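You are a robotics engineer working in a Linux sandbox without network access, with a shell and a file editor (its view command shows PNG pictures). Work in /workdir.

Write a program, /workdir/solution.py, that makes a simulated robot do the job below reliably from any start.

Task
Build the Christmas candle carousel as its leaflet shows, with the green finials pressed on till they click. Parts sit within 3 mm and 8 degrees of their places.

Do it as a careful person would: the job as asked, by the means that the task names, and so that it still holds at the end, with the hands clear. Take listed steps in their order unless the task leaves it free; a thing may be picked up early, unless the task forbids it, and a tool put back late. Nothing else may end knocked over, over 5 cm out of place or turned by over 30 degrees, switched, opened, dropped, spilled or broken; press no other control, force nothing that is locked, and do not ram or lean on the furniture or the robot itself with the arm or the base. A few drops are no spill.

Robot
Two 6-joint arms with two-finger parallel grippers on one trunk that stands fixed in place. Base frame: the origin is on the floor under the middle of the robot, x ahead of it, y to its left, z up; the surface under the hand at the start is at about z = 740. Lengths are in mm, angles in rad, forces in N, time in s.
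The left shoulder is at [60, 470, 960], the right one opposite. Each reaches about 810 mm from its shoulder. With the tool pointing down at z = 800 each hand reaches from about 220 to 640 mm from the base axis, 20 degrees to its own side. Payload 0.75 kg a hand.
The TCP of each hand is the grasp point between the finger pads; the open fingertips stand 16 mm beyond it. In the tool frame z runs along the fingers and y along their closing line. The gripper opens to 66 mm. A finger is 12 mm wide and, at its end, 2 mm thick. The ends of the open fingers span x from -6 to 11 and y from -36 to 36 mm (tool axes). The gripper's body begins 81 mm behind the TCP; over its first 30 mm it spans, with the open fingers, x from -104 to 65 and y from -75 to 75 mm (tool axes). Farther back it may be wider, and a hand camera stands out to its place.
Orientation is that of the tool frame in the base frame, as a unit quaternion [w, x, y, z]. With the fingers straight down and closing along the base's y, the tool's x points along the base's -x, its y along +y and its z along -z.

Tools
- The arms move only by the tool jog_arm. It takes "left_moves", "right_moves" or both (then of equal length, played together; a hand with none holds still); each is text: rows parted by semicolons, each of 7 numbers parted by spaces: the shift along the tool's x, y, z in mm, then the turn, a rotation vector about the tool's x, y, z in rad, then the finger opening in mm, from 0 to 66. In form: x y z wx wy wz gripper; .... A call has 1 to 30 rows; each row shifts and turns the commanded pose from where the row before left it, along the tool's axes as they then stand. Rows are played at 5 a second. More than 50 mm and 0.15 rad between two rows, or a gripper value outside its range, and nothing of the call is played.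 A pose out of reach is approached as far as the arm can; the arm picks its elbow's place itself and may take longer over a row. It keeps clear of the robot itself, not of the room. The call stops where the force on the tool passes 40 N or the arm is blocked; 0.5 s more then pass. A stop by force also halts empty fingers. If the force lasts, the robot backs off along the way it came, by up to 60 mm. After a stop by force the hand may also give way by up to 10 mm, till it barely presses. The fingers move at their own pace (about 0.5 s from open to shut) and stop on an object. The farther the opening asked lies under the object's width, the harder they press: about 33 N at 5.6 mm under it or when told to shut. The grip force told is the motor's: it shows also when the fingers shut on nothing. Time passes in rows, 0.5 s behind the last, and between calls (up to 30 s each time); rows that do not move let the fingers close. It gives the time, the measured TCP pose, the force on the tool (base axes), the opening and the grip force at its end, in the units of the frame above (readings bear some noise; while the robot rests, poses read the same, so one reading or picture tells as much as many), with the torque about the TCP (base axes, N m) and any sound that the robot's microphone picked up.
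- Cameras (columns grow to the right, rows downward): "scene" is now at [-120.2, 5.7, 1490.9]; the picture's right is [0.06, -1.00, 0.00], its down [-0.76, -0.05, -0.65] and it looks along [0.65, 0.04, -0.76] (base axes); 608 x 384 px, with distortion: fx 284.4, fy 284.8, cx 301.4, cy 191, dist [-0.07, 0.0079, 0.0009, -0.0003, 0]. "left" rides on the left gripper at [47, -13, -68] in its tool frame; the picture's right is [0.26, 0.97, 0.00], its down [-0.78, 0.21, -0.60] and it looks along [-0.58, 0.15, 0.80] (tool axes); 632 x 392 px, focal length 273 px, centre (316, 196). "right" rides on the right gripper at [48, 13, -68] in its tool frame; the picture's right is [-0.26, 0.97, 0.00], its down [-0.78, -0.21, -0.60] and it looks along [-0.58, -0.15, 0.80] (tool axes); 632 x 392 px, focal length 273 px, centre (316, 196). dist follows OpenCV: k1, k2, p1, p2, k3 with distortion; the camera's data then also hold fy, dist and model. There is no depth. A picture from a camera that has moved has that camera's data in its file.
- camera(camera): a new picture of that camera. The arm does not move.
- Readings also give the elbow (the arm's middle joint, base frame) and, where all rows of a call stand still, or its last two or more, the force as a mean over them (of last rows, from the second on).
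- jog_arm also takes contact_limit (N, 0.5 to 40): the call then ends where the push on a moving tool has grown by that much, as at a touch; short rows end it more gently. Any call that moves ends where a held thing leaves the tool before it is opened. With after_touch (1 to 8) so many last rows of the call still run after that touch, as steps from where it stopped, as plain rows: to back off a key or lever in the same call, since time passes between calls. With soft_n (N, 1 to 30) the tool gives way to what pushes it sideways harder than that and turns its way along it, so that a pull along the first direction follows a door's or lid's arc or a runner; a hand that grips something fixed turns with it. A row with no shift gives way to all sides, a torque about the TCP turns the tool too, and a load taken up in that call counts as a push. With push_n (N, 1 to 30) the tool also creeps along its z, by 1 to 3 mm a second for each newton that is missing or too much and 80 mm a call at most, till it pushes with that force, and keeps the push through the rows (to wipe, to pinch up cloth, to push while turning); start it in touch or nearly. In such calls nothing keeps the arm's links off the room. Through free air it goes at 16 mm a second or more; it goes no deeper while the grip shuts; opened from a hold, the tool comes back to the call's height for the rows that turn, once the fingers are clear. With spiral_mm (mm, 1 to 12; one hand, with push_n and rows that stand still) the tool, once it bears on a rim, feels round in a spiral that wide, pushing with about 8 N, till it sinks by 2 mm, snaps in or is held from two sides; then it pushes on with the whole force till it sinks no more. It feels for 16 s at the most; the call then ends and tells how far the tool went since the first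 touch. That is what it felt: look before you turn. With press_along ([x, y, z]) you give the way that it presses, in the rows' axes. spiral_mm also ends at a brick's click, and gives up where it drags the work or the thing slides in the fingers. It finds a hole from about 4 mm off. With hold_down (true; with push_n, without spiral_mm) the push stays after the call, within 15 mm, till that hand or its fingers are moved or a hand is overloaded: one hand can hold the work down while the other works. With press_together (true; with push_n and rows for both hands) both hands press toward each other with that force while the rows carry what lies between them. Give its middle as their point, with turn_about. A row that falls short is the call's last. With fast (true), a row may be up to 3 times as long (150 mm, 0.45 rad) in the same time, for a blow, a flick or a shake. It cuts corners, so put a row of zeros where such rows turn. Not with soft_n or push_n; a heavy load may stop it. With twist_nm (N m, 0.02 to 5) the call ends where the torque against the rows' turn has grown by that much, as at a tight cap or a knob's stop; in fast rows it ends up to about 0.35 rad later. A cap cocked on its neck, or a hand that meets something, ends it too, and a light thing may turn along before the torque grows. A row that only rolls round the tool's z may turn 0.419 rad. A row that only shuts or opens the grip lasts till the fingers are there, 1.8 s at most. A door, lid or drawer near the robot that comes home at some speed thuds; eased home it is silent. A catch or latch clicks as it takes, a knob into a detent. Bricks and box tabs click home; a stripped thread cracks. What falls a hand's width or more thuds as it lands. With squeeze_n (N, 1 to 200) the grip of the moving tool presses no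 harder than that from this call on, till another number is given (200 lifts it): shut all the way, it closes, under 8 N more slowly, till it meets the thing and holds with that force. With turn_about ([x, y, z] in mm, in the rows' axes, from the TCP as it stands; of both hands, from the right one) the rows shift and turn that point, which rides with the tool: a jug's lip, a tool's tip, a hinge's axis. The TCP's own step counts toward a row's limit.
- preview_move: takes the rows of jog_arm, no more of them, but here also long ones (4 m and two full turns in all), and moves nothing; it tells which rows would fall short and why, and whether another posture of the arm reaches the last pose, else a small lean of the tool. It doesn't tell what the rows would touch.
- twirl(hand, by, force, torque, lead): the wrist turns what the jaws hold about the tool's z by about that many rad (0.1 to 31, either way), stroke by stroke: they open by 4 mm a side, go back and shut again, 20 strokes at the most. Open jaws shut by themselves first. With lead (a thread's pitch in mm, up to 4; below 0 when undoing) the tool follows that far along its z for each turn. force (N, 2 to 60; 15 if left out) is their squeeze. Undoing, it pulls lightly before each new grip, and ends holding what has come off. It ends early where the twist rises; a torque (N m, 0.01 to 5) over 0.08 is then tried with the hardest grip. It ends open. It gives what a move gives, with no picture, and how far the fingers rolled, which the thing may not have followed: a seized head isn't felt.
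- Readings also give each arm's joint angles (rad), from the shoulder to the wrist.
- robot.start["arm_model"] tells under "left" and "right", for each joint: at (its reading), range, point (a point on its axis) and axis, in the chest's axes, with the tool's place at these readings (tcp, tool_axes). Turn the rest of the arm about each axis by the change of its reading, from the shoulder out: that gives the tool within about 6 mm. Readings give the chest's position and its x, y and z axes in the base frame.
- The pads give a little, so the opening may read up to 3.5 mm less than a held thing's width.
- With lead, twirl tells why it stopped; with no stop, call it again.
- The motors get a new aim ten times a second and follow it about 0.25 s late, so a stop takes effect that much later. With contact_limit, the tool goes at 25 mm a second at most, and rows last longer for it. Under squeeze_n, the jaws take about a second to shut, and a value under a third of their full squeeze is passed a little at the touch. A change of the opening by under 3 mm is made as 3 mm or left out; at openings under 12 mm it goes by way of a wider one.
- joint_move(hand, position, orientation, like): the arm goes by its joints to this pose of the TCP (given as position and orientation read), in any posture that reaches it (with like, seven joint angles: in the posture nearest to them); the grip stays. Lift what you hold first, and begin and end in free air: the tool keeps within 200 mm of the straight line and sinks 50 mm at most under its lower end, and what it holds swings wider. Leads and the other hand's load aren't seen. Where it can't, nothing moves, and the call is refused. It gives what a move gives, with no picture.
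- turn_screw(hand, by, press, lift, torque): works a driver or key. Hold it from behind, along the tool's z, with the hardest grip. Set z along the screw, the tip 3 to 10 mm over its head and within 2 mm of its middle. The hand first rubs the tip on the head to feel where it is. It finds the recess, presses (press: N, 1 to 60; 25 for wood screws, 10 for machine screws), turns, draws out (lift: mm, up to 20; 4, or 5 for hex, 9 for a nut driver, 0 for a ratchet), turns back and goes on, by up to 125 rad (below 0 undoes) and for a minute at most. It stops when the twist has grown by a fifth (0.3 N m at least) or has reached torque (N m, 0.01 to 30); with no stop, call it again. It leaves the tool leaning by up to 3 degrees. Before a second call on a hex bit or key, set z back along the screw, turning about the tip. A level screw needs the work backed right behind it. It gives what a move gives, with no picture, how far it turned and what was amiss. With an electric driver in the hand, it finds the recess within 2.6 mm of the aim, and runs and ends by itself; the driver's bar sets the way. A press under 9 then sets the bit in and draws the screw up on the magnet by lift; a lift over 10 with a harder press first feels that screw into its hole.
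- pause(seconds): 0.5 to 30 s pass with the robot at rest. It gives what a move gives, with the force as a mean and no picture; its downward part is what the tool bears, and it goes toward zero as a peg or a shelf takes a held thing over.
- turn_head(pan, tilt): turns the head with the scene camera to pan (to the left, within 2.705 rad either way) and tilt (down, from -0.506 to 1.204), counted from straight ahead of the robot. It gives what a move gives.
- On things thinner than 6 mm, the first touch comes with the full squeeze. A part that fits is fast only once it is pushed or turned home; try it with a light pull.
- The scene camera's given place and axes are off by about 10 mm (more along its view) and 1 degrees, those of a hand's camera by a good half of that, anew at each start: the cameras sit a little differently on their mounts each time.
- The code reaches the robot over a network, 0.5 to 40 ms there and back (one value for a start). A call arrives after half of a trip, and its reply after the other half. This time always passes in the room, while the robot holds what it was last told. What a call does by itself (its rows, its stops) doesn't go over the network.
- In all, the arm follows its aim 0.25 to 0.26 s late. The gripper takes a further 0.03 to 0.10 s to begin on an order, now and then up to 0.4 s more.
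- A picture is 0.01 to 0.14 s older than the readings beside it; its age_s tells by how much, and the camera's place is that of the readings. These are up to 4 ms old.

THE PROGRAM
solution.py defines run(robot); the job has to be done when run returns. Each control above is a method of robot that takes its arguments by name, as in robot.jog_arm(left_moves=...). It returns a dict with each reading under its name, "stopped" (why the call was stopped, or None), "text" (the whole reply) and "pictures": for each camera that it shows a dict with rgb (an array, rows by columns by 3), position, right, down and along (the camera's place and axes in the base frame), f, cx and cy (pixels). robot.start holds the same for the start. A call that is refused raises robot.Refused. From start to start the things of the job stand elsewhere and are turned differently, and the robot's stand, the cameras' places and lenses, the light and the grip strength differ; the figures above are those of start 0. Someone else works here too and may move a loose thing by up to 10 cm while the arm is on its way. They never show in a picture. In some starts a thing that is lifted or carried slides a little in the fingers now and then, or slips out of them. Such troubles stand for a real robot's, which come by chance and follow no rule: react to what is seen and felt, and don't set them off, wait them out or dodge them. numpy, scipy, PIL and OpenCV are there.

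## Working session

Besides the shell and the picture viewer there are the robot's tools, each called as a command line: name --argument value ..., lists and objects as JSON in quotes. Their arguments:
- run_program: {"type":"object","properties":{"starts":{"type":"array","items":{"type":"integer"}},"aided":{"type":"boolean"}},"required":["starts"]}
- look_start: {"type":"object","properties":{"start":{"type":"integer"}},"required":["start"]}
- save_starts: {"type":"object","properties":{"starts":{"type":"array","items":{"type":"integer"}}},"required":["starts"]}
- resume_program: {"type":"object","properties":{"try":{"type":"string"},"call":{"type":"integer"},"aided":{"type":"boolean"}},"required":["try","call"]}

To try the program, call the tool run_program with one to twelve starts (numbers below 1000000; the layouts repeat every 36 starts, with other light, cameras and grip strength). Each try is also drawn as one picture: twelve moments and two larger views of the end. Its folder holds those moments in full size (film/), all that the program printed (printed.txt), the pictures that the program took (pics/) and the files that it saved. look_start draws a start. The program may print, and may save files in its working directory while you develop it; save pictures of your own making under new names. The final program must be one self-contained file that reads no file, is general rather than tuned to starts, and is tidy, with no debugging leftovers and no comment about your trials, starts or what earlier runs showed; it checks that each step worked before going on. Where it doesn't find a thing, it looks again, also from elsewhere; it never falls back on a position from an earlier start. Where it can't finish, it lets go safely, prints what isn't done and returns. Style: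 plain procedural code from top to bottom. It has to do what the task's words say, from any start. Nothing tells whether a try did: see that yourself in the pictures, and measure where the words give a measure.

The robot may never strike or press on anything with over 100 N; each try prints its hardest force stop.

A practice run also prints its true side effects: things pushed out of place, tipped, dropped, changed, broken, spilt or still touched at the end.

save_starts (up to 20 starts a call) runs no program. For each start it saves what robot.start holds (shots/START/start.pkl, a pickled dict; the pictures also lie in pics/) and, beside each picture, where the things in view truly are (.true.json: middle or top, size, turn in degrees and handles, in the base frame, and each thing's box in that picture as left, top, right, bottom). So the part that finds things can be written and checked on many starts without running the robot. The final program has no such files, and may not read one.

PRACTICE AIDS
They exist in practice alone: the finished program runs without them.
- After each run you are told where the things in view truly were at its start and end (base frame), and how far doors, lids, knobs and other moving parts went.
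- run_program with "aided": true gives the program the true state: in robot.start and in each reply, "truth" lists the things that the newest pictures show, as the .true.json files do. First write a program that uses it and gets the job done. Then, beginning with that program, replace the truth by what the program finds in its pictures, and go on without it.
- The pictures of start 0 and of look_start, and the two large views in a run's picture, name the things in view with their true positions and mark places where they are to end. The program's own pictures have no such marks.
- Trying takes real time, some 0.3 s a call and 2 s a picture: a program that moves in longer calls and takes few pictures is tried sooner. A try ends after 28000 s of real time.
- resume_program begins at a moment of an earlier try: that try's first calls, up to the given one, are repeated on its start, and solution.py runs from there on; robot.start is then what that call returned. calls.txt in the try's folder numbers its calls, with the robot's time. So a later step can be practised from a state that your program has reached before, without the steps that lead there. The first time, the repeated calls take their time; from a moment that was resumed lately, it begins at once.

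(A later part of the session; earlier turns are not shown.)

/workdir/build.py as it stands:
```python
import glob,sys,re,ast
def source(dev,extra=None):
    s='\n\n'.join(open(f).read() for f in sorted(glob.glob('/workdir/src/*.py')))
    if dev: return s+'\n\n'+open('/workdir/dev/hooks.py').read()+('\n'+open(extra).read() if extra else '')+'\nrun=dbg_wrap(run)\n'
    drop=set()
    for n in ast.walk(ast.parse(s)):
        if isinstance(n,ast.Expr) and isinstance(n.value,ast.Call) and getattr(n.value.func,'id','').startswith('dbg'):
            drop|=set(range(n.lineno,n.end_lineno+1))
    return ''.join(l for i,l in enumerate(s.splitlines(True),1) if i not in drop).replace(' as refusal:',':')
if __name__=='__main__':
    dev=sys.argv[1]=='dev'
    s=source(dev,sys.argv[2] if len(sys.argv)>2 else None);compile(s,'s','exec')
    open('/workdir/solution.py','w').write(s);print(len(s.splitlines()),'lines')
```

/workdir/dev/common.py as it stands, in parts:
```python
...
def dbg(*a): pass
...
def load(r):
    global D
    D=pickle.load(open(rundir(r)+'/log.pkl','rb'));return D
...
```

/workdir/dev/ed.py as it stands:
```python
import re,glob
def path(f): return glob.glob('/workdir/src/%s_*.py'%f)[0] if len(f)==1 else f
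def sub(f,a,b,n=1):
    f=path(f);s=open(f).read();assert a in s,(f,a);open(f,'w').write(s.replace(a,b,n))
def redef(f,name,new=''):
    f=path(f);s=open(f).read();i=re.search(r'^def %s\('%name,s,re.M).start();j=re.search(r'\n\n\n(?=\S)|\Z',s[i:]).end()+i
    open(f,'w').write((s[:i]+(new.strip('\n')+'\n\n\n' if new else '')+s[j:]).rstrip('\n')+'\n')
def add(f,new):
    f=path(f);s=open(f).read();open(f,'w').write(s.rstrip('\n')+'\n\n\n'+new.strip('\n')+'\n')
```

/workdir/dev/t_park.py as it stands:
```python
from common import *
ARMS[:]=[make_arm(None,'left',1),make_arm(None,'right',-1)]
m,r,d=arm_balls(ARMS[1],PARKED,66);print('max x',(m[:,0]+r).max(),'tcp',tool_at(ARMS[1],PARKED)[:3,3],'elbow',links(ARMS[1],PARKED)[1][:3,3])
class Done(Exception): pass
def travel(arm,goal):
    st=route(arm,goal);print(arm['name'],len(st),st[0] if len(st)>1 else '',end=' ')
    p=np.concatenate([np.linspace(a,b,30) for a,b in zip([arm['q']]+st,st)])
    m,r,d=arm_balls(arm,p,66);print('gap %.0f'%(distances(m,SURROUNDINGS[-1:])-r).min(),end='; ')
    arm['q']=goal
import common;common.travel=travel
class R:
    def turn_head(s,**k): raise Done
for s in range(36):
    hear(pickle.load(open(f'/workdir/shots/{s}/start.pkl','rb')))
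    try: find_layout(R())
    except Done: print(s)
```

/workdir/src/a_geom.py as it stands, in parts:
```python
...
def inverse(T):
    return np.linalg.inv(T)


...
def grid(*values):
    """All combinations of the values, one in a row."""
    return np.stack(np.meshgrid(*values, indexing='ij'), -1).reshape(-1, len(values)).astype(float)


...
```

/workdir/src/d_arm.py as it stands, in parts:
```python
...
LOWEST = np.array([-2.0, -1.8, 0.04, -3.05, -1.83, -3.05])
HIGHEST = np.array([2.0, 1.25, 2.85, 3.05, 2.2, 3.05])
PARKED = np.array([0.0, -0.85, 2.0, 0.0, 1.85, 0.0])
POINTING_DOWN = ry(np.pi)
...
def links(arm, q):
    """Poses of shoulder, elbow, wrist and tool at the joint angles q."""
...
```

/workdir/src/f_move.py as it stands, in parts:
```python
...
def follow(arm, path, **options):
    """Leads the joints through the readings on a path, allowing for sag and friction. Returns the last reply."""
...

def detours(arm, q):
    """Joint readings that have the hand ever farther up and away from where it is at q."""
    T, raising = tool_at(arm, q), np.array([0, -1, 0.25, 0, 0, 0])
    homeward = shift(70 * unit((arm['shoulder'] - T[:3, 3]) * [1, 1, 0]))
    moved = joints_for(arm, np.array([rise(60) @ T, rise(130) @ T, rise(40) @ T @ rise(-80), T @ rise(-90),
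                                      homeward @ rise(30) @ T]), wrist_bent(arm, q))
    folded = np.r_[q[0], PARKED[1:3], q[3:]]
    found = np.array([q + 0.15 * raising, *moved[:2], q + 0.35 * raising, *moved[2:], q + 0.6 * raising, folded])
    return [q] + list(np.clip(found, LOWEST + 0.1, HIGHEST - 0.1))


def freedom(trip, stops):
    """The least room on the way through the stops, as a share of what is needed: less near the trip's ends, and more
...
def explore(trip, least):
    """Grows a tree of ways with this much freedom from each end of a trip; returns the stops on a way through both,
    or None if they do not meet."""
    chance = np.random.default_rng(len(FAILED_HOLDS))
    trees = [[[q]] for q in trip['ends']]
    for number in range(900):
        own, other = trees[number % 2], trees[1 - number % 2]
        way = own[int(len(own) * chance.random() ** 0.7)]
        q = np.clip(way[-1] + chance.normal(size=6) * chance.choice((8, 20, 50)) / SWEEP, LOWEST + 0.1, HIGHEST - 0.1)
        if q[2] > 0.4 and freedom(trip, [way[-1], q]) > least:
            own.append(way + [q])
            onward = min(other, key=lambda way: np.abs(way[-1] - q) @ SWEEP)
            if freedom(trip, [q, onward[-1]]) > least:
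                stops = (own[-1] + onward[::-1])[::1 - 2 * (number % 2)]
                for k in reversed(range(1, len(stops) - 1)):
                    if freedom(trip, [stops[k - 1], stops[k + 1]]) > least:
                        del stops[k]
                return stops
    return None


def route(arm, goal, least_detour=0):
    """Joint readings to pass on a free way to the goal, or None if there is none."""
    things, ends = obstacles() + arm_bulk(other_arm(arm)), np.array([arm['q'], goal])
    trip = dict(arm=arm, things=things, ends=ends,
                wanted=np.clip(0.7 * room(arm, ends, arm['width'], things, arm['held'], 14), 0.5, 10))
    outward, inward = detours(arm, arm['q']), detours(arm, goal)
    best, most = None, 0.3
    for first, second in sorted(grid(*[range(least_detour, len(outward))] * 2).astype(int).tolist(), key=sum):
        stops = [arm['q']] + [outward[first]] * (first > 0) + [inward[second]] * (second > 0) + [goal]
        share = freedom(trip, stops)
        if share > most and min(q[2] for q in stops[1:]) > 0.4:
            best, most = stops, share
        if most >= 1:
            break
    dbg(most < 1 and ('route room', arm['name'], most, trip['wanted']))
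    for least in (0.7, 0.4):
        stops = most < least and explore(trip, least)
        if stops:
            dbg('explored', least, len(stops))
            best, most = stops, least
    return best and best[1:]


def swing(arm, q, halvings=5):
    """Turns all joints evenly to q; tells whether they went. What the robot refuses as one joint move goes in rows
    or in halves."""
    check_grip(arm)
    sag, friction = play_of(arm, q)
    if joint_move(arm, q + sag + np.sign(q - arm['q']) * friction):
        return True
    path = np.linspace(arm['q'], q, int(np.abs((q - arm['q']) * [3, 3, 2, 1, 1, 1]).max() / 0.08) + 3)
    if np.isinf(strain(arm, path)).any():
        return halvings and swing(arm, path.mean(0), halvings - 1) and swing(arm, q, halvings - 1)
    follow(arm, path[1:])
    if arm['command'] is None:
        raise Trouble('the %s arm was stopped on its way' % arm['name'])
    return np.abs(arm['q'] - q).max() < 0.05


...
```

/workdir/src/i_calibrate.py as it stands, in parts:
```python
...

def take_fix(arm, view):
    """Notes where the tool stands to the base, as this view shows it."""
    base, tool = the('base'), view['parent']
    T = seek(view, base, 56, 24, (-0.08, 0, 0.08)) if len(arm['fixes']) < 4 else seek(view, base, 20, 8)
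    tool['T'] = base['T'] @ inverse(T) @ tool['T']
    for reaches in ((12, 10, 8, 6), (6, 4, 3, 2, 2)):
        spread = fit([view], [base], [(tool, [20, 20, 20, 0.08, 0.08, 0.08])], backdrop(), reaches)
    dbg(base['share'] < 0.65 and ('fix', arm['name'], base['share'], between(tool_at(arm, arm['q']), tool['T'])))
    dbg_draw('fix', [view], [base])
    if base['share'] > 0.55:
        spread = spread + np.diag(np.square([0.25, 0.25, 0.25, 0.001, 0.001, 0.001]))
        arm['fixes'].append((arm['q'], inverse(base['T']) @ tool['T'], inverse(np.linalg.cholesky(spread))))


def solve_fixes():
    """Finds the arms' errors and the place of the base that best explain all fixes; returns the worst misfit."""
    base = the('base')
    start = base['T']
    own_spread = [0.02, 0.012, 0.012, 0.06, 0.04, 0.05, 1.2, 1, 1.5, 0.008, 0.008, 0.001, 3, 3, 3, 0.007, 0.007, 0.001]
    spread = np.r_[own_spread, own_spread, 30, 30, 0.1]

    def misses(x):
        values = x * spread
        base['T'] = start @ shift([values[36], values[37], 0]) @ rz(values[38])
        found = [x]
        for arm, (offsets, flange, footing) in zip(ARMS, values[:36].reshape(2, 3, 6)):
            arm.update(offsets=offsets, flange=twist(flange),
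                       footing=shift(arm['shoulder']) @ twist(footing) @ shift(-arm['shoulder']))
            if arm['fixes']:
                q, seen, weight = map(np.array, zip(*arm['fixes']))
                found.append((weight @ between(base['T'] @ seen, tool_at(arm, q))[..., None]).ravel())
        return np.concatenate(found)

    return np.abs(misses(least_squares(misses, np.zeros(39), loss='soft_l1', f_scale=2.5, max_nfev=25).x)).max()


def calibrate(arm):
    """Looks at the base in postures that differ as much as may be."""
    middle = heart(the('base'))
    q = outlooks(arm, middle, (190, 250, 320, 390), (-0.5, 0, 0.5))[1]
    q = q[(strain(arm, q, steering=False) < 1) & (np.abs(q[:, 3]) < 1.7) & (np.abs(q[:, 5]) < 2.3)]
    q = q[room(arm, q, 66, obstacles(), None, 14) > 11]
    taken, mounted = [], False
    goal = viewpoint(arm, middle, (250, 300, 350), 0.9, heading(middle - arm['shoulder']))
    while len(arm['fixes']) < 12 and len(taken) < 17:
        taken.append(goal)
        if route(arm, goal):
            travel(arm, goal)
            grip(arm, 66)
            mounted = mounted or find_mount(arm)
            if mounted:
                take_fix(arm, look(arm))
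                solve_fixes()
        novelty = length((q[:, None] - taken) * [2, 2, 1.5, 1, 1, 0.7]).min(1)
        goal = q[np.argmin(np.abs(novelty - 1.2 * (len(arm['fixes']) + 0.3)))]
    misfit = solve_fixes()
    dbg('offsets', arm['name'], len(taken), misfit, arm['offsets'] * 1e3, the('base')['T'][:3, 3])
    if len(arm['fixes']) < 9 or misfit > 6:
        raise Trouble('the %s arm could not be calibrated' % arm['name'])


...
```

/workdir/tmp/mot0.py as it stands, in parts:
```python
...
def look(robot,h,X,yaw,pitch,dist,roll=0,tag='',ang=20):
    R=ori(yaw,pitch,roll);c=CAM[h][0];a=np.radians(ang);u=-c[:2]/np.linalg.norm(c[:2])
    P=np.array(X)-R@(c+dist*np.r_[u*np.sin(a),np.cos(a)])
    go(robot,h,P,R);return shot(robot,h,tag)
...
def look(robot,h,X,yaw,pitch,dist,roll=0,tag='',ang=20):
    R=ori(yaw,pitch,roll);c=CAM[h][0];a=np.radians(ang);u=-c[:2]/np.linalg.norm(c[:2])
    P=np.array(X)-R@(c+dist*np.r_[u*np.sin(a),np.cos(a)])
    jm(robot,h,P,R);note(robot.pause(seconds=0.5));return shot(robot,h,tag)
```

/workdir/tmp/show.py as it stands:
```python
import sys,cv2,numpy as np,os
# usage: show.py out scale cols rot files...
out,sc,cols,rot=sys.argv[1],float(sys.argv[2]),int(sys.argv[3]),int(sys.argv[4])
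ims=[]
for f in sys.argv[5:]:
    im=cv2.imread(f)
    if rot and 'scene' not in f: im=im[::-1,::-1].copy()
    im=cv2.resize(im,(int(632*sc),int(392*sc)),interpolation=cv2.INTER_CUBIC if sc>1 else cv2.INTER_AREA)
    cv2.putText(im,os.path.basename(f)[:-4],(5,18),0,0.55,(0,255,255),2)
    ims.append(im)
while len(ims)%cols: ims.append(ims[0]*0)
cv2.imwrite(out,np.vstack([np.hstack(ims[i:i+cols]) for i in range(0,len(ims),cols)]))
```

```bash
cd /workdir/dev && export OMP_NUM_THREADS=1 && python3 - <<'E'
from common import *
D=load('36_272')
for i in range(97,106):
    n,k,r=D['moves'][i];print(i+1,n,str(k)[:110]);
    if 'right_joint angles' in r: print('   ',r['right_joint angles'],r['right_position'],[l for l in r['text'].splitlines() if not l.startswith(('left_','right_','chest','head','time'))])
E
cat ../src/j_plan.py ../src/k_skills.py
```

```text
98 joint_move {'hand': 'right', 'position': [359.56199139640864, 92.11082183399807, 1046.521846396016], 'orientation': [0.04
    [1.122, 0.735, 0.0, 0.609, -0.143, 1.286, 2.213] [360.1, 90.2, 1037.6] []
99 jog_arm {'right_moves': '0.00000 0.00000 0.00000 0.00000 0.00000 0.00000 66.00000;0.00000 0.00000 0.00000 0.00000 0.00
    [1.124, 0.756, 0.0, 0.578, -0.15, 1.306, 2.217] [360.9, 91.5, 1035.8] ["right joints allow a turn about the tool's z of: [0.698, -5.236]"]
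100 camera {'camera': 'right'}
101 refused {'hand': 'right', 'position': [72.49319478987684, -469.625518505741, 1118.9678394101222], 'orientation': [0.29
102 jog_arm {'right_moves': '-9.00705 13.90646 -30.28488 -0.02912 0.01152 -0.01036 66.00000;-8.32089 4.35523 -8.79598 -0.0
    [0.723, -0.03, 0.0, 1.133, -0.098, 1.497, 1.429] [388.4, -206.1, 1226.2] ["right joints allow a turn about the tool's z of: [1.571, -4.363]"]
103 jog_arm {'right_moves': '-4.67145 -6.88393 -6.58374 0.00171 -0.00525 -0.01442 66.00000;-4.32901 -7.10486 -6.44822 0.00
    [0.307, -0.82, 0.0, 1.696, -0.033, 1.696, 0.627] [213.7, -428.3, 1232.2] ["right joints allow a turn about the tool's z of: [2.443, -3.665]"]
104 jog_arm {'right_moves': '5.55486 -6.20671 -1.58985 0.00427 -0.00352 -0.01515 66.00000;5.77441 -5.96343 -1.39360 0.0043
    [0.007, -1.436, 0.0, 2.136, -0.002, 1.843, 0.023] [76.5, -470.2, 1124.0] ["right hand out of reach, approached as far as the arm can: row 24 (row 24: the arm would meet the robot's body; short by 6.0 mm and 0.017 rad)", "right joints allow a turn about the tool's z of: [2.967, -2.967]"]
105 joint_move {'hand': 'right', 'position': [177.63508702755846, -469.86755009185214, 1129.1237385511545], 'orientation': [0
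    [0.014, -0.853, 0.0, 2.005, -0.01, 1.85, 0.014] [175.1, -470.4, 1126.3] []
106 pause {'seconds': 0.5}
    [0.005, -0.85, 0.0, 2.004, -0.003, 1.85, 0.007] [175.5, -470.0, 1126.7] []
# ---------------------------------------------------------------- choosing grasps and ways

def handling(gates, period, sides, banks=(0,)):
    """How a kind of part is handled. The gates are the heights over its seat at which it meets a hole or pin, and
    it fits again after a turn by the period. It is taken by its sides at (height, half width, how far the TCP stays
    short of its axis, least, best and most degrees between fingers and axis, cost), with one finger lower than the
    other by one of the banks."""
    grasps = [(rise(height) @ ry(-np.radians(tilt)) @ rx(bank), short, 2 * radius,
               cost + abs(tilt - best) / 120 + 2 * abs(bank))
              for height, radius, short, least, best, most, cost in sides
              for tilt in np.arange(least, most + 1, 7.5) for bank in banks]
    places, short, widths, costs = map(np.array, zip(*grasps))
    return dict(gates=gates, period=period, widths=widths, costs=costs,
                grasps=places @ POINTING_DOWN @ shift([-PAD_X, 0, 0]) @ rise(-short))


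ANY_TURN, TURNS, BACK_OFF, STAGE_COST = 1e-6, 48, 45.0, 1.5
HANDLING = dict(
    platform=handling([11], 2 * np.pi / 3, [(62, 6.85, 6, 30, 35, 70, 0), (40, 6.85, 6, 37.5, 45, 60, 0.1)]),
    singer=handling([9.4], ANY_TURN, [(18, 8.9, 6, -60, 25, 75, 0), (18, 8.9, 10.5, -120, 25, 150, 0.3),
                                      (8, 9.2, 10.5, 60, 90, 180, 0.8), (46, 5.6, 11, -90, 25, 120, 1.2)]),
    pillar=handling([11], ANY_TURN, [(88, 8.4, 5, -60, 20, 90, 0), (78, 8.3, 11, 45, 60, 120, 0.8)]),
    cross=handling([56.4, 17.5], np.pi / 2, [(16.5, 12.5, 10, -45, 0, 45, 0)]),
    finial=handling([10], ANY_TURN, [(7.5, 8.3, 10, -60, 0, 75, 0), (8, 8.3, 12, -120, 0, 180, 0.3)]),
    candle=handling([12.2], ANY_TURN, [(57, 7, 8, -60, 20, 90, 0), (47, 7, 12, 45, 60, 120, 0.8)]),
    rotor=handling([14.5], np.pi / 4, [(26, 8.9, 10, -45, 0, 45, 0)]),
    cup=handling([], 2 * np.pi, [(8, 10.2, 12, -30, 0, 30, 0)]),
    lump=handling([], ANY_TURN, [(0, half, 11, -45, 0, 45, half / 40) for half in (9, 13, 22)], (-0.3, 0, 0.3)),
    knob=handling([], ANY_TURN, [(30.8, 0, 6, 74, 74, 74, 0), (30.8, 0, 6, -70, -70, -70, 0.2),
                                 (23.4, 0, 16, 0, 0, 0, 0.6)]))


def facing(T, like, period):
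    """The pose T, turned about its axis by so many periods that it is most like the other."""
    D = inverse(T) @ like
    a = np.arctan2(D[1, 0] - D[0, 1], D[0, 0] + D[1, 1])
    return T @ rz(a - wrap(a, period))


def seats(kind):
    """Where the parts of a kind belong."""
    base, gates = the('base'), HANDLING[kind]['gates']
    if kind == 'platform':
        leftward = heading(apply(inverse(world(base)), ARMS[0]['shoulder']))
        return [node(rise(38.2) @ rz(leftward - wrap(leftward, np.pi / 6)), None, base, gates=gates)]
    if kind == 'cross':
        return [node(rise(131.6) @ rz(np.pi / 4), None, base, gates=gates)]
    if kind == 'finial':
        return [node(rise(120.3), None, pillar, gates=gates) for pillar in every('pillar')]
    bearer, places, height = dict(singer=('platform', PEGS, 0), pillar=('base', SOCKETS, 20.1),
                                  candle=('base', CUPS, 19.3), rotor=('platform', [(0, 0)], 138.3))[kind]
    return [node(shift([x, y, height]), None, the(bearer), gates=gates) for x, y in places]


def free_seats(kind):
    """The empty seats, the farthest from the rack's side first."""
    taken = [world(part) for part in in_place(kind)]
    free = [seat for seat in seats(kind) if all(length((T - world(seat))[:3, 3]) > 12 for T in taken)]
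    return sorted(free, key=lambda seat: -length(world(seat)[:3, 3] - ARMS[0]['shoulder']))


def offset(part, place):
    """Shift and tilt of a part from a place."""
    return between(facing(world(place), world(part), HANDLING[part['kind']]['period']), world(part))


def sits(part, place):
    """Whether a part is at a place. A finial stands higher till it is pressed home."""
    off = offset(part, place)
    return length(off[:3] * [1, 1, 0.4 if part['kind'] == 'finial' else 1]) < 2.7 and length(off[3:5]) < 0.12


def headroom(place):
    """How far above a place a part is clear of it."""
    return max(place.get('gates', []) + [12]) + 16


def owner_of(handle):
    """The thing to which a handle belongs; a part is its own handle."""
    return handle if among(handle, THINGS) else handle['parent']


def closing_cost(arm, q, width, ignored):
    """A cost for what the fingers meet as they shut: they may brush a board's edge, but no other part."""
    cost = np.zeros(len(q))
    for things, price in ((resting(*ignored), 1.0), (resting(*ignored, *flat_things()), np.inf)):
        for narrower in (width / 2 + 8, 16):
            cost[room(arm, q, narrower, things, None, 1) < 0] += price
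    return cost


def holds(part, place, ignored=()):
    """All ways to hold a part at a place: costs and openings by arm, bend of the wrist, turn and grasp."""
    about, T = HANDLING[part['kind']], world(place)
    for arm in ARMS:
        if arm['held'] is part:
            about = dict(about, grasps=inverse(part['T'])[None], widths=np.array([part['width']]), costs=np.zeros(1))
    if about['period'] == ANY_TURN and lean(T) > 0.2:
        T = T @ rz(heading(T[2]))
    at = T @ rz(around(TURNS))[:, None] @ about['grasps']
    path = np.array([at, at @ rise(-0.3 * BACK_OFF), at @ rise(-BACK_OFF),
                     rise(0.4 * headroom(place)) @ at, rise(headroom(place)) @ at])
    if place is part and lean(T) > UPRIGHT:
        path = rise(np.clip(sunk(part), -1, 5)) @ path
    things = obstacles(part, *ignored)
    tried = sum(1.5 * np.exp(-(((at - failed) * [2, 2, 2, 0.05]) ** 2).sum((2, 3))) for failed in FAILED_HOLDS)
    costs, openings = np.full((2, 2, 2) + at.shape[:2], np.inf)
    for a, b in np.ndindex(2, 2):
        q = joints_for(ARMS[a], path, 1 - 2 * b)
        cost = strain(ARMS[a], q).max(0) + about['costs'] + tried + 0.3 * b
        turn, grasp = np.nonzero((cost < 6) & (np.abs(q - q[0]).max((0, 3)) < 0.7) & (at[..., 2, 2] < -0.05))
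        for gap in (2.5, 4.5, 8) if len(turn) else ():
            width = about['widths'][grasp] + 2 * gap
            clear = room(ARMS[a], q[0, turn, grasp], width, things)
            few = clear > 0.6
            way = q[:, turn[few], grasp[few]]
            clear[few] = np.minimum(clear[few], room(ARMS[a], way[1:], width[few], things).min(0))
            total = np.where(clear > 0.6, cost[turn, grasp] + 2.5 / np.maximum(clear, 0.6) + 2 / gap - 0.5, np.inf)
            if place is part:
                total[few] += closing_cost(ARMS[a], way[0], width[few], [owner_of(part), *ignored])
            better = total < costs[a, b, turn, grasp]
            costs[a, b, turn[better], grasp[better]] = total[better]
            openings[a, b, turn[better], grasp[better]] = width[better]
    steps = max(round(about['period'] / (2 * np.pi) * TURNS), 1)
    alike = costs.reshape(2, -1, steps, len(about['grasps']))
    return dict(part=part, place=place, tools=at, widths=about['widths'], openings=openings, alike=alike,
                least=alike.min(1))


def best_hold(table, a, step, grasp):
    """The best of the holds for this arm and grasp that have the part turned by this step within its period."""
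    b, turn = divmod(table['alike'][a, :, step, grasp].argmin() * table['least'].shape[1] + step, TURNS)
    dbg('hold', table['part']['kind'], ARMS[a]['name'], 'at', world(table['place'])[:3, 3].round(), 'lean %.0f' % np.degrees(lean(world(table['place']))), 'grasp', grasp, 'alpha %.0f' % np.degrees(angle(-table['tools'][turn, grasp][:3, 2], world(table['place'])[:3, 2])), 'bent', 1 - 2 * b, 'open', table['openings'][a, b, turn, grasp], 'cost', table['least'][a, step, grasp])
    return dict(place=table['place'], tool=table['tools'][turn, grasp], bent=1 - 2 * b,
                width=table['widths'][grasp], opening=table['openings'][a, b, turn, grasp])


def carry_between(start, end):
    """The best way to take a part from one place to another: the arm, and a hold for each end."""
    choice = np.unravel_index((start['least'] + end['least']).argmin(), start['least'].shape)
    return ARMS[choice[0]], best_hold(start, *choice), best_hold(end, *choice)


def easiest(handles, extra=0, ignored=()):
    """The arm and the hold that take one of these handles most easily, each with its extra cost."""
    tables = [holds(handle, handle, ignored) for handle in handles]
    costs = np.array([table['least'].min() for table in tables]) + extra
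    if np.isinf(costs.min()):
        raise Trouble('there is no room for the hand')
    return carry_between(*[tables[costs.argmin()]] * 2)[:2]


def open_places(part):
    """Places with room all round, spread from left to right over the rack, the table and the board."""
    corners = np.concatenate([apply(world(the(flat)), SHAPES[flat]['lines'][:, :3]) for flat in ('rack', 'board')])
    edges = ConvexHull(corners[:, :2]).equations
    places = grid(range(280, 600, 12), range(-300, 520, 12), [0])
    places = places[(places[:, :2] @ edges[:, :2].T + edges[:, 2]).max(1) < -15]
    places[:, 2] = floor_under(places)
    even = (floor_under(places[:, None] + np.c_[ring(32, 12), np.zeros(12)]) == places[:, 2:]).all(1)
    places = places[even & (distances(places, every('base')) > 40)]
    free = distances(places + [0, 0, 10], resting(part, *flat_things()) + SURROUNDINGS[1:], 110)
    merit = np.where(free > 32, free - 0.12 * length(places - heart(the('base'))), -np.inf)
    found = []
    while np.isfinite(merit.max(initial=-np.inf)) and len(found) < 7:
        found.append(places[merit.argmax()])
        merit[length(places - found[-1]) < 70] = -np.inf
        merit -= 25 * np.exp(-((places[:, 1] - found[-1][1]) / 150) ** 2)
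    return found


def stages(part):
    """Places where a part can be put down for a new grasp or for the other hand."""
    kind = part['kind']
    if kind == 'platform':
        return [part['home']] if 'home' in part else []
    if kind == 'pillar' or kind == 'candle' and not free_seats('finial'):
        cups = [dict(cup, T=cup['T'] @ rise(1.2 * (kind == 'pillar')), gates=HANDLING[kind]['gates'])
                for cup in seats('candle')]
        return [cup for cup in cups if distances(apply(world(cup), [0, 0, 35]), resting(part)) > 8]
    lying = [rz(a) @ ry(KINDS[kind]['tilts'][1]) for a in around(4)] if kind in ('singer', 'finial') else []
    return [node(standing_on(kind, shift(place) @ stance, place[2]), gates=[])
            for place in open_places(part) for stance in [np.eye(4)] + lying]


def link_costs(starts, ends):
    return np.array([[(start['least'] + end['least']).min() for end in ends] for start in starts])


def stage_holds(part, away_from, by):
    """The holds at all stages for a part that are this far from those things."""
    taken = np.array([world(thing)[:3, 3] for thing in away_from])
    return [holds(make_thing(part['kind'], None), place) for place in stages(part)
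            if length(taken - world(place)[:3, 3]).min() > by]


def plan(parts, seat):
    """The next carry on the best way of one of the parts to the seat, or None if there is no way. Near parts go
    first, since they may be in the hand's way later."""
    starts, goals, stops = [holds(part, part) for part in parts], [holds(part, seat) for part in parts], []
    total = np.diag(link_costs(starts, goals))[:, None]
    if total.min() > 2 * STAGE_COST:
        stops = stage_holds(min(starts, key=lambda start: start['least'].min())['part'], parts, 45)
    if stops:
        onward, rest = link_costs(stops, stops) + STAGE_COST, link_costs(goals, stops) + STAGE_COST
        for _ in range(2):
            rest = np.minimum(rest, (rest[:, None] + onward).min(2))
        total = np.c_[total, link_costs(starts, stops) + rest]
    total = total + [[0.002 * length(heart(part) - world(seat)[:3, 3])] for part in parts]
    first, second = np.unravel_index(total.argmin(), total.shape)
    dbg('plan', parts[0]['kind'], 'total', total.min(1), 'direct', total[:, 0], 'pick', np.array([s['least'].min() for s in starts]), 'seat', goals[first]['least'].min((1, 2)))
    return carry_between(starts[first], [goals[first], *stops][second]) if np.isfinite(total.min()) else None


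def plan_aside(parts, away_from, by=100):
    """The easiest carry of one of the parts to a stage so far away from those things, or None."""
    starts = [holds(part, part) for part in parts]
    pairs = [(start, end) for start in starts for end in stage_holds(start['part'], away_from, by)
             if length(world(end['place'])[:2, 3] - heart(start['part'])[:2]) > 45]
    costs = [link_costs([start], [end]).min() + lean(world(end['place'])) for start, end in pairs]
    return carry_between(*pairs[np.argmin(costs)]) if np.isfinite(min(costs, default=np.inf)) else None


def lumps(part):
    """Handles by which a small or lying part can be lifted in any posture: round its middle and round its top."""
    if part['kind'] not in ('singer', 'finial') and lean(world(part)) < UPRIGHT:
        return []
    T = rise(np.clip(sunk(part), -1, 5)) @ world(part)
    middle, balls = apply(T, part['shape']['middle']), apply(T, balls_of(part['shape'])[:, :3])
    places = [middle] + [top for top in [balls[balls[:, 2].argmax()]] if top[2] > middle[2] + 3]
    return [node(inverse(world(part)) @ shift(place + [x, y, 0]), None, part, kind='lump', awry=np.hypot(x, y) / 6)
            for place in places for x, y in np.r_[[(0, 0)], ring(4, 4)]]


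def plan_rescue(part):
    """A carry that lifts a part, which cannot be taken in a proper way, by a lump into the open, or None."""
    starts = [holds(lump, lump) for lump in lumps(part) if part['rescues'] < 4]
    start = min(starts, key=lambda start: start['least'].min() + start['part']['awry'], default=None)
    if start is None or np.isinf(start['least'].min()):
        return None
    height = world(start['part'])[2, 3] - floor_under(heart(part))
    places = [place for place in open_places(part) if length(place - heart(part)) > 45]
    ends = [holds(start['part'], node(shift(place + [0, 0, height + 1]))) for place in places]
    costs = link_costs([start], ends)[0]
    dbg('rescue', part['kind'], heart(part).round(), costs)
    return carry_between(start, ends[costs.argmin()]) if np.isfinite(costs.min(initial=np.inf)) else None


def access(part, gone):
    """The cost of getting hold of a part if these things were gone."""
    cost = holds(part, part, gone)['least'].min()
    return cost if cost < 5 else min([cost] + [holds(lump, lump, gone)['least'].min() + 4 for lump in lumps(part)])


def plan_clearing(part):
    """A carry that takes a loose neighbour out of the way to a part, or None if that is of no use."""
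    near = [other for other in resting(part) if other['kind'] in ('pillar', 'candle', 'singer', 'finial')
            and not other['seated'] and length((heart(other) - heart(part))[:2]) < 160]
    cost = access(part, near)
    for other in sorted(near, key=lambda other: -length((heart(other) - heart(part))[:2])):
        fewer = [thing for thing in near if thing is not other]
        cost_then = cost if np.isinf(cost) else access(part, fewer)
        if cost_then <= cost + 2:
            near, cost = fewer, cost_then
    dbg('clearing', [(other['kind'], heart(other).round()) for other in near])
    return plan_aside(near, [part], 160) or plan_aside(near, [part])


def plan_held(arm, seat):
    """A hold that puts the held part on a stage, or else just above one or on the seat."""
    a, part = int(arm is ARMS[1]), arm['held']
    flat = [place for place in stages(part) if not place['gates']]
    for places in (stages(part), [dict(place, T=rise(4) @ place['T']) for place in flat], seat,
                   [dict(place, T=rise(15) @ place['T']) for place in flat], [part['home']]):
        tables = [holds(part, place) for place in places]
        costs = [table['least'][a, 0, 0] for table in tables]
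        if np.isfinite(min(costs, default=np.inf)):
            return best_hold(tables[np.argmin(costs)], a, 0, 0)
    raise Trouble('there is no place for the %s' % part['kind'])
# ---------------------------------------------------------------- taking and setting parts

def approach(arm, hold):
    """Brings the open fingers round the part, checking on the way that it is where it was seen."""
    part, views = hold['place'], []
    period, seen = HANDLING[part['kind']]['period'], world(part)
    watched = owner_of(part)
    park(other_arm(arm))
    grip(arm, hold['opening'])
    travel(arm, joints_for(arm, hold['tool'] @ rise(-BACK_OFF), hold['bent']))
    watched['sure'] = False
    for short in (20, 0):
        jog(arm, np.zeros((1, 6)))
        views.append(look(arm))
        fit(views, [watched], [loosely(watched, 1.2, 0.8, 0.02, 0.02)], backdrop(), (8, 5, 3, 2))
        pose = facing(world(part), seen, period)
        dbg('approach', part['kind'], support(views[-1:], watched), between(seen, pose))
        dbg_draw('approach', views[-1:], [watched])
        if support(views[-1:], watched) < 0.3 or length((pose - seen)[:3, 3]) > 4:
            back_off(arm, 25 - short)
            raise Trouble('the %s is not where it was' % part['kind'])
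        miss = settle(arm, pose @ inverse(seen) @ hold['tool'] @ rise(-short), 4.0)
    if miss > 3.5:
        back_off(arm)
        raise Trouble('the fingers did not get round the %s' % part['kind'])


def back_off(arm, by=BACK_OFF):
    glide(arm, tool_at(arm, arm['q']) @ rise(-by))


def pick(arm, hold):
    part = hold['place']
    approach(arm, hold)
    grip(arm, 0)
    part.setdefault('home', node(world(part), gates=HANDLING[part['kind']]['gates']))
    hang(part, node(tool_at(arm, arm['q'])), world(part))
    arm['held'] = part
    part.update(seated=False, width=min(hold['width'], arm['width'] + 1))
    dbg('gripped', arm['width'], hold['width'], part['T'][:3, 3])
    check_grip(arm)
    glide(arm, rise(headroom(part)) @ tool_at(arm, arm['q']), 5.0)
    check_grip(arm)


def drag(arm, hold, motion):
    """Grips a thing and slides it over what it rests on."""
    approach(arm, hold)
    grip(arm, 0)
    aim = goal = motion @ tool_at(arm, arm['q'])
    for _ in range(3):
        glide(arm, aim, 4.0)
        miss = between(tool_at(arm, arm['q']), goal)
        dbg('  drag miss', miss, arm['width'])
        aim = shift(np.clip(0.6 * goal[:3, :3] @ miss[:3], -3, 3) * [1, 1, 0]) @ aim
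    thing = hold['place']['parent']
    hang(thing, None, motion @ world(thing))
    grip(arm, hold['opening'])
    back_off(arm)


def rescue(arm, take, put):
    """Lifts a part by a lump, however it then lies in the fingers, and lays it down elsewhere."""
    part = take['place']['parent']
    FAILED_HOLDS.append(take['tool'])
    pick(arm, dict(take, place=part, width=take['opening']))
    part['rescues'] += 1
    travel(arm, joints_for(arm, rise(headroom(put['place'])) @ put['tool'], put['bent']))
    settle(arm, put['tool'], 4.0)
    check_grip(arm)
    let_go(arm, take['opening'], None, put['tool'] @ part['T'])


def post_watcher(arm, hold):
    """Sends the other hand to watch the place from the side; tells whether there was room for it."""
    at, place, watcher = hold['tool'], hold['place'], other_arm(arm)
    stops = joints_for(arm, np.array([at, at @ rise(-BACK_OFF), rise(headroom(place) + 20) @ at]), hold['bent'])
    others = [bulk for q in stops for bulk in arm_bulk(arm, q)]
    middle = apply(world(place), arm['held']['shape']['middle'])
    ranges = arm['held']['shape']['reach'] + np.array([110, 145, 180, 220, 270])
    sights = apply(world(place), [(0, 0, 12), (0, 0, 30)])
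    past_finger = 0.9 * (arm['held']['kind'] == 'finial')
    sideways = heading(at[:3, 1]) + grid((0, np.pi), (-past_finger, past_finger)).sum(1)
    try:
        travel(watcher, viewpoint(watcher, middle, ranges, 0.5, sideways, others, [place['parent']], sights))
    except Trouble:
        return False
    grip(watcher, 66)
    return True


def carousel():
    return [thing for thing in THINGS if among(the('base'), lineage(thing))]


def in_hand(part):
    """A held part with the spread of its pose, as fit wants it: it turns most easily between the pads."""
    back = part['T'][:3, :3].T
    axes = np.block([[back, back @ np.cross(np.eye(3), part['T'][:3, 3] - [PAD_X, 0, 10]).T], [0 * back, back]])
    return part, axes @ np.diag(np.square([2, 1, 2, 0.03, 0.08, 0.03])) @ axes.T


def find_in_hand(views, part):
    """Finds how a part lies in the fingers after it has slid: a little in any way, or else far along its axis."""
    start, pads = part['T'], shift([PAD_X, 0, 10])
    trials = [(support(views, part) + 0.05, start)]
    near = shift(grid((-6, 0, 6), [0], (-6, 0, 6))) @ start
    far = start @ rise(-np.arange(14, part['shape']['reach'], 7))
    for slides in (near, far):
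        for T in (pads @ ry(np.arange(-0.6, 0.7, 0.2)) @ inverse(pads) @ slides[:, None]).reshape(-1, 4, 4):
            part['T'] = T
            fit(views, [part], [in_hand(part)], backdrop() + [part['parent']], (9, 6, 3, 2))
            trials.append((support(views, part) - 0.008 * min(length((part['T'] - start)[:3, 3]), 22), part['T']))
        score, part['T'] = max(trials, key=lambda trial: trial[0])
        dbg('in hand', trials[0][0], max(t[0] for t in trials[1:]), between(start, part['T']))
        if score > 0.5:
            break


def measure(arms, part, place):
    """Fits the part and the place where it is to go to new pictures from these arms, the working one first."""
    views = [look(arm) for arm in arms]
    tools, held = [view['parent'] for view in views], arms[0]['held'] is part
    others = [thing for thing in carousel() if thing is not part]
    for thing in others:
        if thing['seated']:
            home = facing(world(thing['seat']), world(thing), ANY_TURN)
            thing['T'] = thing['T'] @ twist(0.5 * between(world(thing), home))
    for attempt in range(4):
        before = part['T']
        free = [(tool, TOOL_DOUBT) for tool in tools] + [loosely(the('base'), 2, 0.1, 0.001, 0.02)]
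        free += [loosely(thing, 0.6, 0.4, 0.006, 0.1) for thing in others
                 if thing['kind'] in ('platform', 'pillar', 'cross')]
        free += [in_hand(part) if held else loosely(part, 2, 2, 0.04, 0.1)]
        fit(views, [part, tools[0]] + others, free, backdrop(), (9, 6, 4, 3, 2))
        if held and attempt == 0 and part['share'] < 0.6:
            find_in_hand(views, part)
        if length((part['T'] - before)[:3, 3]) < 1.2:
            break
    if place['parent'] is not None and max(thing['share'] for thing in every('base') + in_place('cross')) < 0.5:
        raise Trouble('the base is not where it was')
    arms[0]['trim'] = tools[0]['T'] @ inverse(tool_at(arms[0], arms[0]['q'])) @ arms[0]['trim']
    dbg('measure', part['kind'], attempt, part['share'], 'base', the('base')['share'], 'off', offset(part, place), 'F', dbg_force(arms[0]))
    dbg_draw('measure', views, [part] + carousel())
    return views


def feel_way(arm, seated, start, gate, radius):
    """Lowers the tool through a gate, circling where the part first touches so that it does not stick on the rim."""
    heights = np.linspace(start, max(gate - 8, 1), 28 if radius else 8)
    touching = np.clip(2 - np.abs(heights - gate + 3.5) / 2, 0, 1)
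    circling = ring(radius, 7)[np.arange(len(heights)) % 7] * touching[:, None]
    follow(arm, joints_for(arm, shift(np.c_[circling, heights]) @ seated, wrist_bent(arm, arm['q'])))


def feed(arms, part, place):
    """Lowers the held part onto its place, lining it up before each gate."""
    arm, jams = arms[0], 0
    for _ in range(8 + 10 * len(place['gates'])):
        check_grip(arm)
        measure(arms, part, place)
        goal = facing(world(place), world(part), HANDLING[part['kind']]['period'])
        seated = goal @ inverse(part['T'])
        aside, height = length((world(part) - goal)[:2, 3]), (world(part) - goal)[2, 3]
        gate = max([gate for gate in place['gates'] if height > gate - 2.5 or aside > 4], default=0)
        if not gate and (place['gates'] or height < 11):
            glide(arm, rise(-1) @ seated, 2.5)
            dbg('down', (tool_at(arm, arm['q']) - seated)[:3, 3], dbg_force(arm))
            return goal
        if height < gate + 1:
            jams += 1
            glide(arm, rise(gate + 4 - height) @ tool_at(arm, arm['q']), 3.0)
            glide(arm, rise(gate + 8) @ seated, 3.0)
        elif height > gate + 11 or aside > 2.5:
            glide(arm, rise(gate + 5.5) @ seated, 3.0)
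        else:
            feel_way(arm, seated, height - 0.5, gate, min(1.2 * jams, 2))
    raise Trouble('the %s does not go in' % part['kind'])


def set_down(arm, hold):
    """Carries the held part to its place and feeds it in, and looks whether it rests there."""
    part, place = arm['held'], hold['place']
    travel(arm, joints_for(arm, rise(headroom(place)) @ hold['tool'], hold['bent']))
    arms = [arm] + [other_arm(arm)] * post_watcher(arm, hold)
    let_go(arm, hold['opening'], place['parent'], feed(arms, part, place))
    views = measure(arms, part, place)
    part['sure'] = support(views, part) > 0.3 and sits(part, place)
    dbg('RESULT', part['kind'], part['sure'], support(views, part), offset(part, place))
    park(other_arm(arm))


def let_go(arm, opening, parent, T):
    hang(arm['held'], parent, T)
    arm['held'] = None
    grip(arm, opening)
    back_off(arm)


def clicks():
    """How many catches were heard to take and not to let go again."""
    return SOUNDS.count('snap') + SOUNDS.count('click') - SOUNDS.count('pop')


def press(arm, T, point):
    """Pushes straight down with a point of the tool at T, ever harder, till it clicks. Each joint is sent as far
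    beyond its place as it gives under the push, so that the hand does not wander off sideways."""
    aim, bent, before = T, wrist_bent(arm, arm['q']), clicks()
    for push in range(0, 34, 3):
        q = joints_for(arm, aim, bent)
        arms = -levers(arm, q, point)[:, 2]
        sag, friction = play_of(arm, q)
        steer(arm, [q + sag + push * arms * GIVE + friction * np.clip(arms / 50, -1, 1)])
        drift = apply(tool_at(arm, arm['q']), point) - apply(T, point)
        dbg('  press', push, drift, dbg_force(arm), between(T, tool_at(arm, arm['q']))[3:] * 1e3)
        aim = shift(-drift * [0.6, 0.6, 0]) @ aim
        if clicks() > before or arm['command'] is None or length(drift) > 9:
            break


def press_home(finial):
    """Lays the fingers on the top of a finial that stands on its pin, and presses it home."""
    knob = node(rise(120.3), None, finial['parent'], kind='knob')
    arm, hold = easiest([knob], 0, [finial])
    FAILED_HOLDS.append(hold['tool'])
    park(other_arm(arm))
    grip(arm, 4)
    travel(arm, joints_for(arm, rise(headroom(knob)) @ hold['tool'], hold['bent']))
    settle(arm, rise(6) @ hold['tool'], 4.0)
    press(arm, hold['tool'], apply(inverse(hold['tool']) @ world(knob), [0, 0, 24]))
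    glide(arm, rise(headroom(knob)) @ hold['tool'], 4.0)
```

```bash
cd /workdir/dev && export OMP_NUM_THREADS=1 && python3 - <<'E'
from ed import *
sub('d',"PARKED = np.array([0.0, -0.85, 2.0, 0.0, 1.85, 0.0])","PARKED = np.array([0.0, -0.75, 2.0, 0.0, 1.8, 0.0])")
sub('f','''def detours(arm, q):''','''def at_ease(arm, q):
    """Whether the arm at q is neither stretched nor folded back over its own shoulder."""
    wrist, tool = links(arm, np.r_[0, q[1:]])[2:]
    return q[2] > 0.4 and min(wrist[0, 3], tool[0, 3]) > arm['shoulder'][0] + 40


def detours(arm, q):''')
sub('f',"    return [q] + list(np.clip(found, LOWEST + 0.1, HIGHEST - 0.1))","    return [q] + [stop for stop in np.clip(found, LOWEST + 0.1, HIGHEST - 0.1) if at_ease(arm, stop)]")
sub('f',"if q[2] > 0.4 and freedom(trip, [way[-1], q]) > least:","if at_ease(trip['arm'], q) and freedom(trip, [way[-1], q]) > least:")
sub('f',"""    for first, second in sorted(grid(*[range(least_detour, len(outward))] * 2).astype(int).tolist(), key=sum):
""","""    pairs = grid(*(range(min(least_detour, len(ways) - 1), len(ways)) for ways in (outward, inward)))
    for first, second in sorted(pairs.astype(int).tolist(), key=sum):
""")
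sub('f',"if share > most and min(q[2] for q in stops[1:]) > 0.4:","if share > most:")
sub('f',"""    follow(arm, path[1:])
    if arm['command'] is None:
        raise""","""    if follow(arm, path[1:])['stopped']:
        raise""")
sub('i',"""        arm['fixes'].append((arm['q'], inverse(base['T']) @ tool['T'], inverse(np.linalg.cholesky(spread))))
""","""        arm['fixes'].append((arm['q'], inverse(base['T']) @ tool['T'], inverse(np.linalg.cholesky(spread))))
        if solve_fixes() > 6:
            dbg('OUTLIER fix')
            arm['fixes'].pop()
            solve_fixes()
""")
sub('i','''"""Notes where the tool stands to the base, as this view shows it."""''','''"""Notes where the tool stands to the base, as this view shows it, unless that is at odds with earlier fixes."""''')
sub('i',"""                take_fix(arm, look(arm))
                solve_fixes()
""","""                take_fix(arm, look(arm))
""")
sub('i',"""    misfit = solve_fixes()
    dbg('offsets', arm['name'], len(taken), misfit,""","""    dbg('offsets', arm['name'], len(taken), solve_fixes(),""")
sub('i',"if len(arm['fixes']) < 9 or misfit > 6:","if len(arm['fixes']) < 9:")
s=open(path('i')).read()
i=s.index('def take_fix');j=s.index('def solve_fixes');k=s.index('def calibrate')
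open(path('i'),'w').write(s[:i]+s[j:k]+s[i:j]+s[k:])
E
python3 t_park.py | awk 'NR<4||/gap [0-4]?[0-9];/'; grep -h offsets ../runs/03[3-6]*/log.txt | awk '{print $5,$6}' | sort -k2 -n | tail -8; grep -h offsets ../runs/03[3-6]*/log.txt | awk '{print $5}' | sort -n | uniq -c
```

```text
max x 302.0922763402813 tcp [ 202.05 -470.   1115.78] elbow [-100.92 -470.   1220.1 ]
left 1  gap 744; right 2 [ 1.02 -0.75  2.    0.    1.74  1.02] gap 48; 0
left 1  gap 718; right 2 [ 1.03 -0.75  2.    0.    1.82  1.03] gap 48; 1
left 1  gap 713; right 2 [ 1.02 -0.75  2.    0.    1.75  1.02] gap 48; 2
left 1  gap 549; right 2 [ 0.97 -0.75  2.    0.    1.67  0.97] gap 48; 3
left 1  gap 578; right 2 [ 0.92 -0.75  2.    0.    1.53  0.92] gap 46; 4
left 1  gap 682; right 2 [ 0.96 -0.75  2.    0.    1.62  0.96] gap 47; 5
left 1  gap 681; right 2 [ 1.13 -0.75  2.    0.    1.62  1.13] gap 47; 6
left 1  gap 568; right 2 [ 0.92 -0.75  2.    0.    1.53  0.92] gap 46; 7
left 1  gap 647; right 2 [ 0.94 -0.75  2.    0.    1.69  0.94] gap 48; 8
left 1  gap 737; right 2 [ 1.03 -0.75  2.   -0.    1.89  1.03] gap 48; 9
left 1  gap 607; right 2 [ 1.07 -0.75  2.    0.    1.85  1.07] gap 48; 10
left 1  gap 700; right 2 [ 0.99 -0.75  2.    0.    1.59  0.99] gap 47; 11
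left 1  gap 797; right 2 [ 1.13 -0.75  2.    0.    1.6   1.13] gap 47; 12
left 1  gap 516; right 2 [ 1.07 -0.75  2.   -0.    1.82  1.07] gap 48; 13
left 1  gap 666; right 2 [ 0.97 -0.75  2.   -0.    1.75  0.97] gap 48; 14
left 1  gap 556; right 2 [ 1.06 -0.75  2.   -0.    1.72  1.06] gap 48; 15
left 1  gap 643; right 2 [ 1.01 -0.75  2.   -0.    1.69  1.01] gap 48; 16
left 1  gap 703; right 2 [ 1.09 -0.75  2.    0.    1.74  1.08] gap 48; 17
left 1  gap 678; right 2 [ 0.98 -0.75  2.   -0.    1.72  0.98] gap 48; 18
left 1  gap 597; right 2 [ 0.94 -0.75  2.    0.    1.68  0.94] gap 48; 19
left 1  gap 766; right 2 [ 1.16 -0.75  2.    0.    1.83  1.16] gap 48; 20
left 1  gap 696; right 2 [ 0.98 -0.75  2.   -0.    1.55  0.98] gap 47; 21
left 1  gap 699; right 2 [ 1.01 -0.75  2.   -0.    1.7   1.01] gap 48; 22
left 1  gap 554; right 2 [ 1.08 -0.75  2.    0.    1.74  1.08] gap 48; 23
left 1  gap 768; right 2 [ 1.01 -0.75  2.    0.    1.65  1.  ] gap 47; 24
left 1  gap 635; right 2 [ 1.01 -0.75  2.   -0.    1.67  1.01] gap 48; 25
left 1  gap 708; right 2 [ 0.97 -0.75  2.   -0.    1.73  0.97] gap 48; 26
left 1  gap 720; right 2 [ 1.03 -0.75  2.    0.    1.79  1.02] gap 48; 27
left 1  gap 712; right 2 [ 1.   -0.75  2.    0.    1.65  1.  ] gap 47; 28
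left 1  gap 549; right 2 [ 0.93 -0.75  2.   -0.    1.61  0.93] gap 47; 29
left 1  gap 568; right 2 [ 1.08 -0.75  2.    0.    1.81  1.08] gap 48; 30
left 1  gap 598; right 2 [ 0.99 -0.75  2.    0.    1.58  0.99] gap 47; 31
left 1  gap 611; right 2 [ 0.99 -0.75  2.   -0.    1.59  0.99] gap 47; 32
left 1  gap 617; right 2 [ 0.96 -0.75  2.   -0.    1.72  0.96] gap 48; 33
left 1  gap 580; right 2 [ 1.   -0.75  2.    0.    1.62  1.  ] gap 47; 34
left 1  gap 787; right 2 [ 1.03 -0.75  2.    0.    1.84  1.03] gap 48; 35
12 3.27
12 3.27
12 3.33
12 3.52
12 3.52
12 4.58
14 4.59
12 10.12
     78 12
      2 13
      1 14
```

```bash
cd /workdir/dev && export OMP_NUM_THREADS=1 && cat show.py && python3 show.py 36_272 1 2 37 93
```

```text
# show.py run scale cols view ids...   (scale>5: crop round the first thing; suffix r = raw)
from common import *
D=load(sys.argv[1]);sc=float(sys.argv[2]);ims=[];labels=[]
for a in sys.argv[4:]:
    i=int(a.rstrip('r'));dr=[d for d in D['draws'] if any(k==i for k,_ in d['views'])]
    if dr:
        d=dr[-1];v=getview(i,dict(d['views'])[i])
        if d['tag']=='fingers': v['free'][:]=True
        mk=lambda L:[node(T,SHAPES[k] if k else v['parent']['shape']) for k,T in L]
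        th=mk(d['things']);box=None;s=sc
        if sc>5:
            c=apply(inverse(world(v))@th[0]['T'],th[0]['shape']['middle']);r=(th[0]['shape']['reach']+15)*v['f']/max(c[2],50);c=project(v,c);s=sc/(2*r);box=(c[0]-r,c[1]-r,2*r+1e-6,2*r+1e-6)
        ims.append(draw(v,[] if a[-1]=='r' else th,mk(d['scene']),s,box));labels.append(f"{i} {d['tag']}")
    else:
        v=getview(i);ims.append(draw(v,[],[],sc) if sc<5 else draw(v,[],[],sc/392,(120,0,392.001,392.001)));labels.append(str(i))
ims=[cv2.resize(m,ims[0].shape[1::-1]) for m in ims]
mosaic(ims,int(sys.argv[3]),'/workdir/tmp/a.png',labels)
```

View /workdir/tmp/a.png

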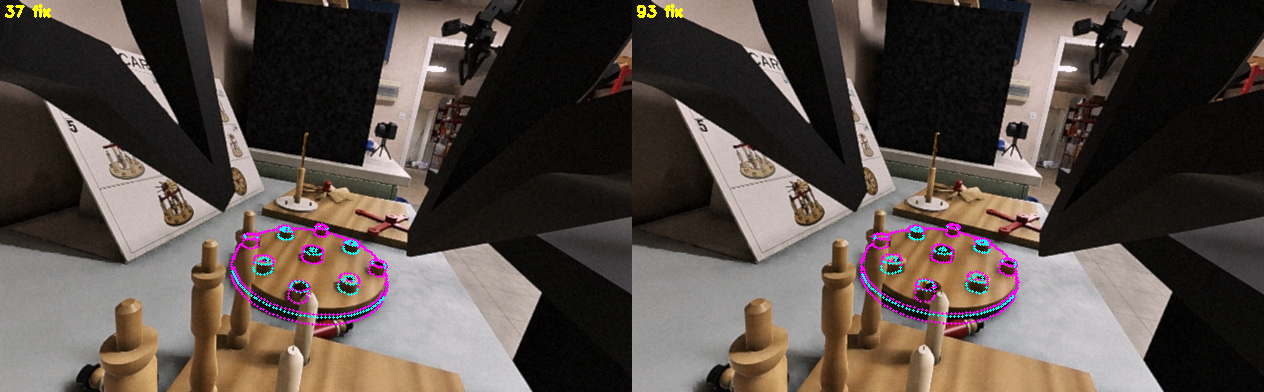

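```bash
cd /workdir && python3 build.py dev && cp -r src old/src_037
```

```text
2307 lines
```

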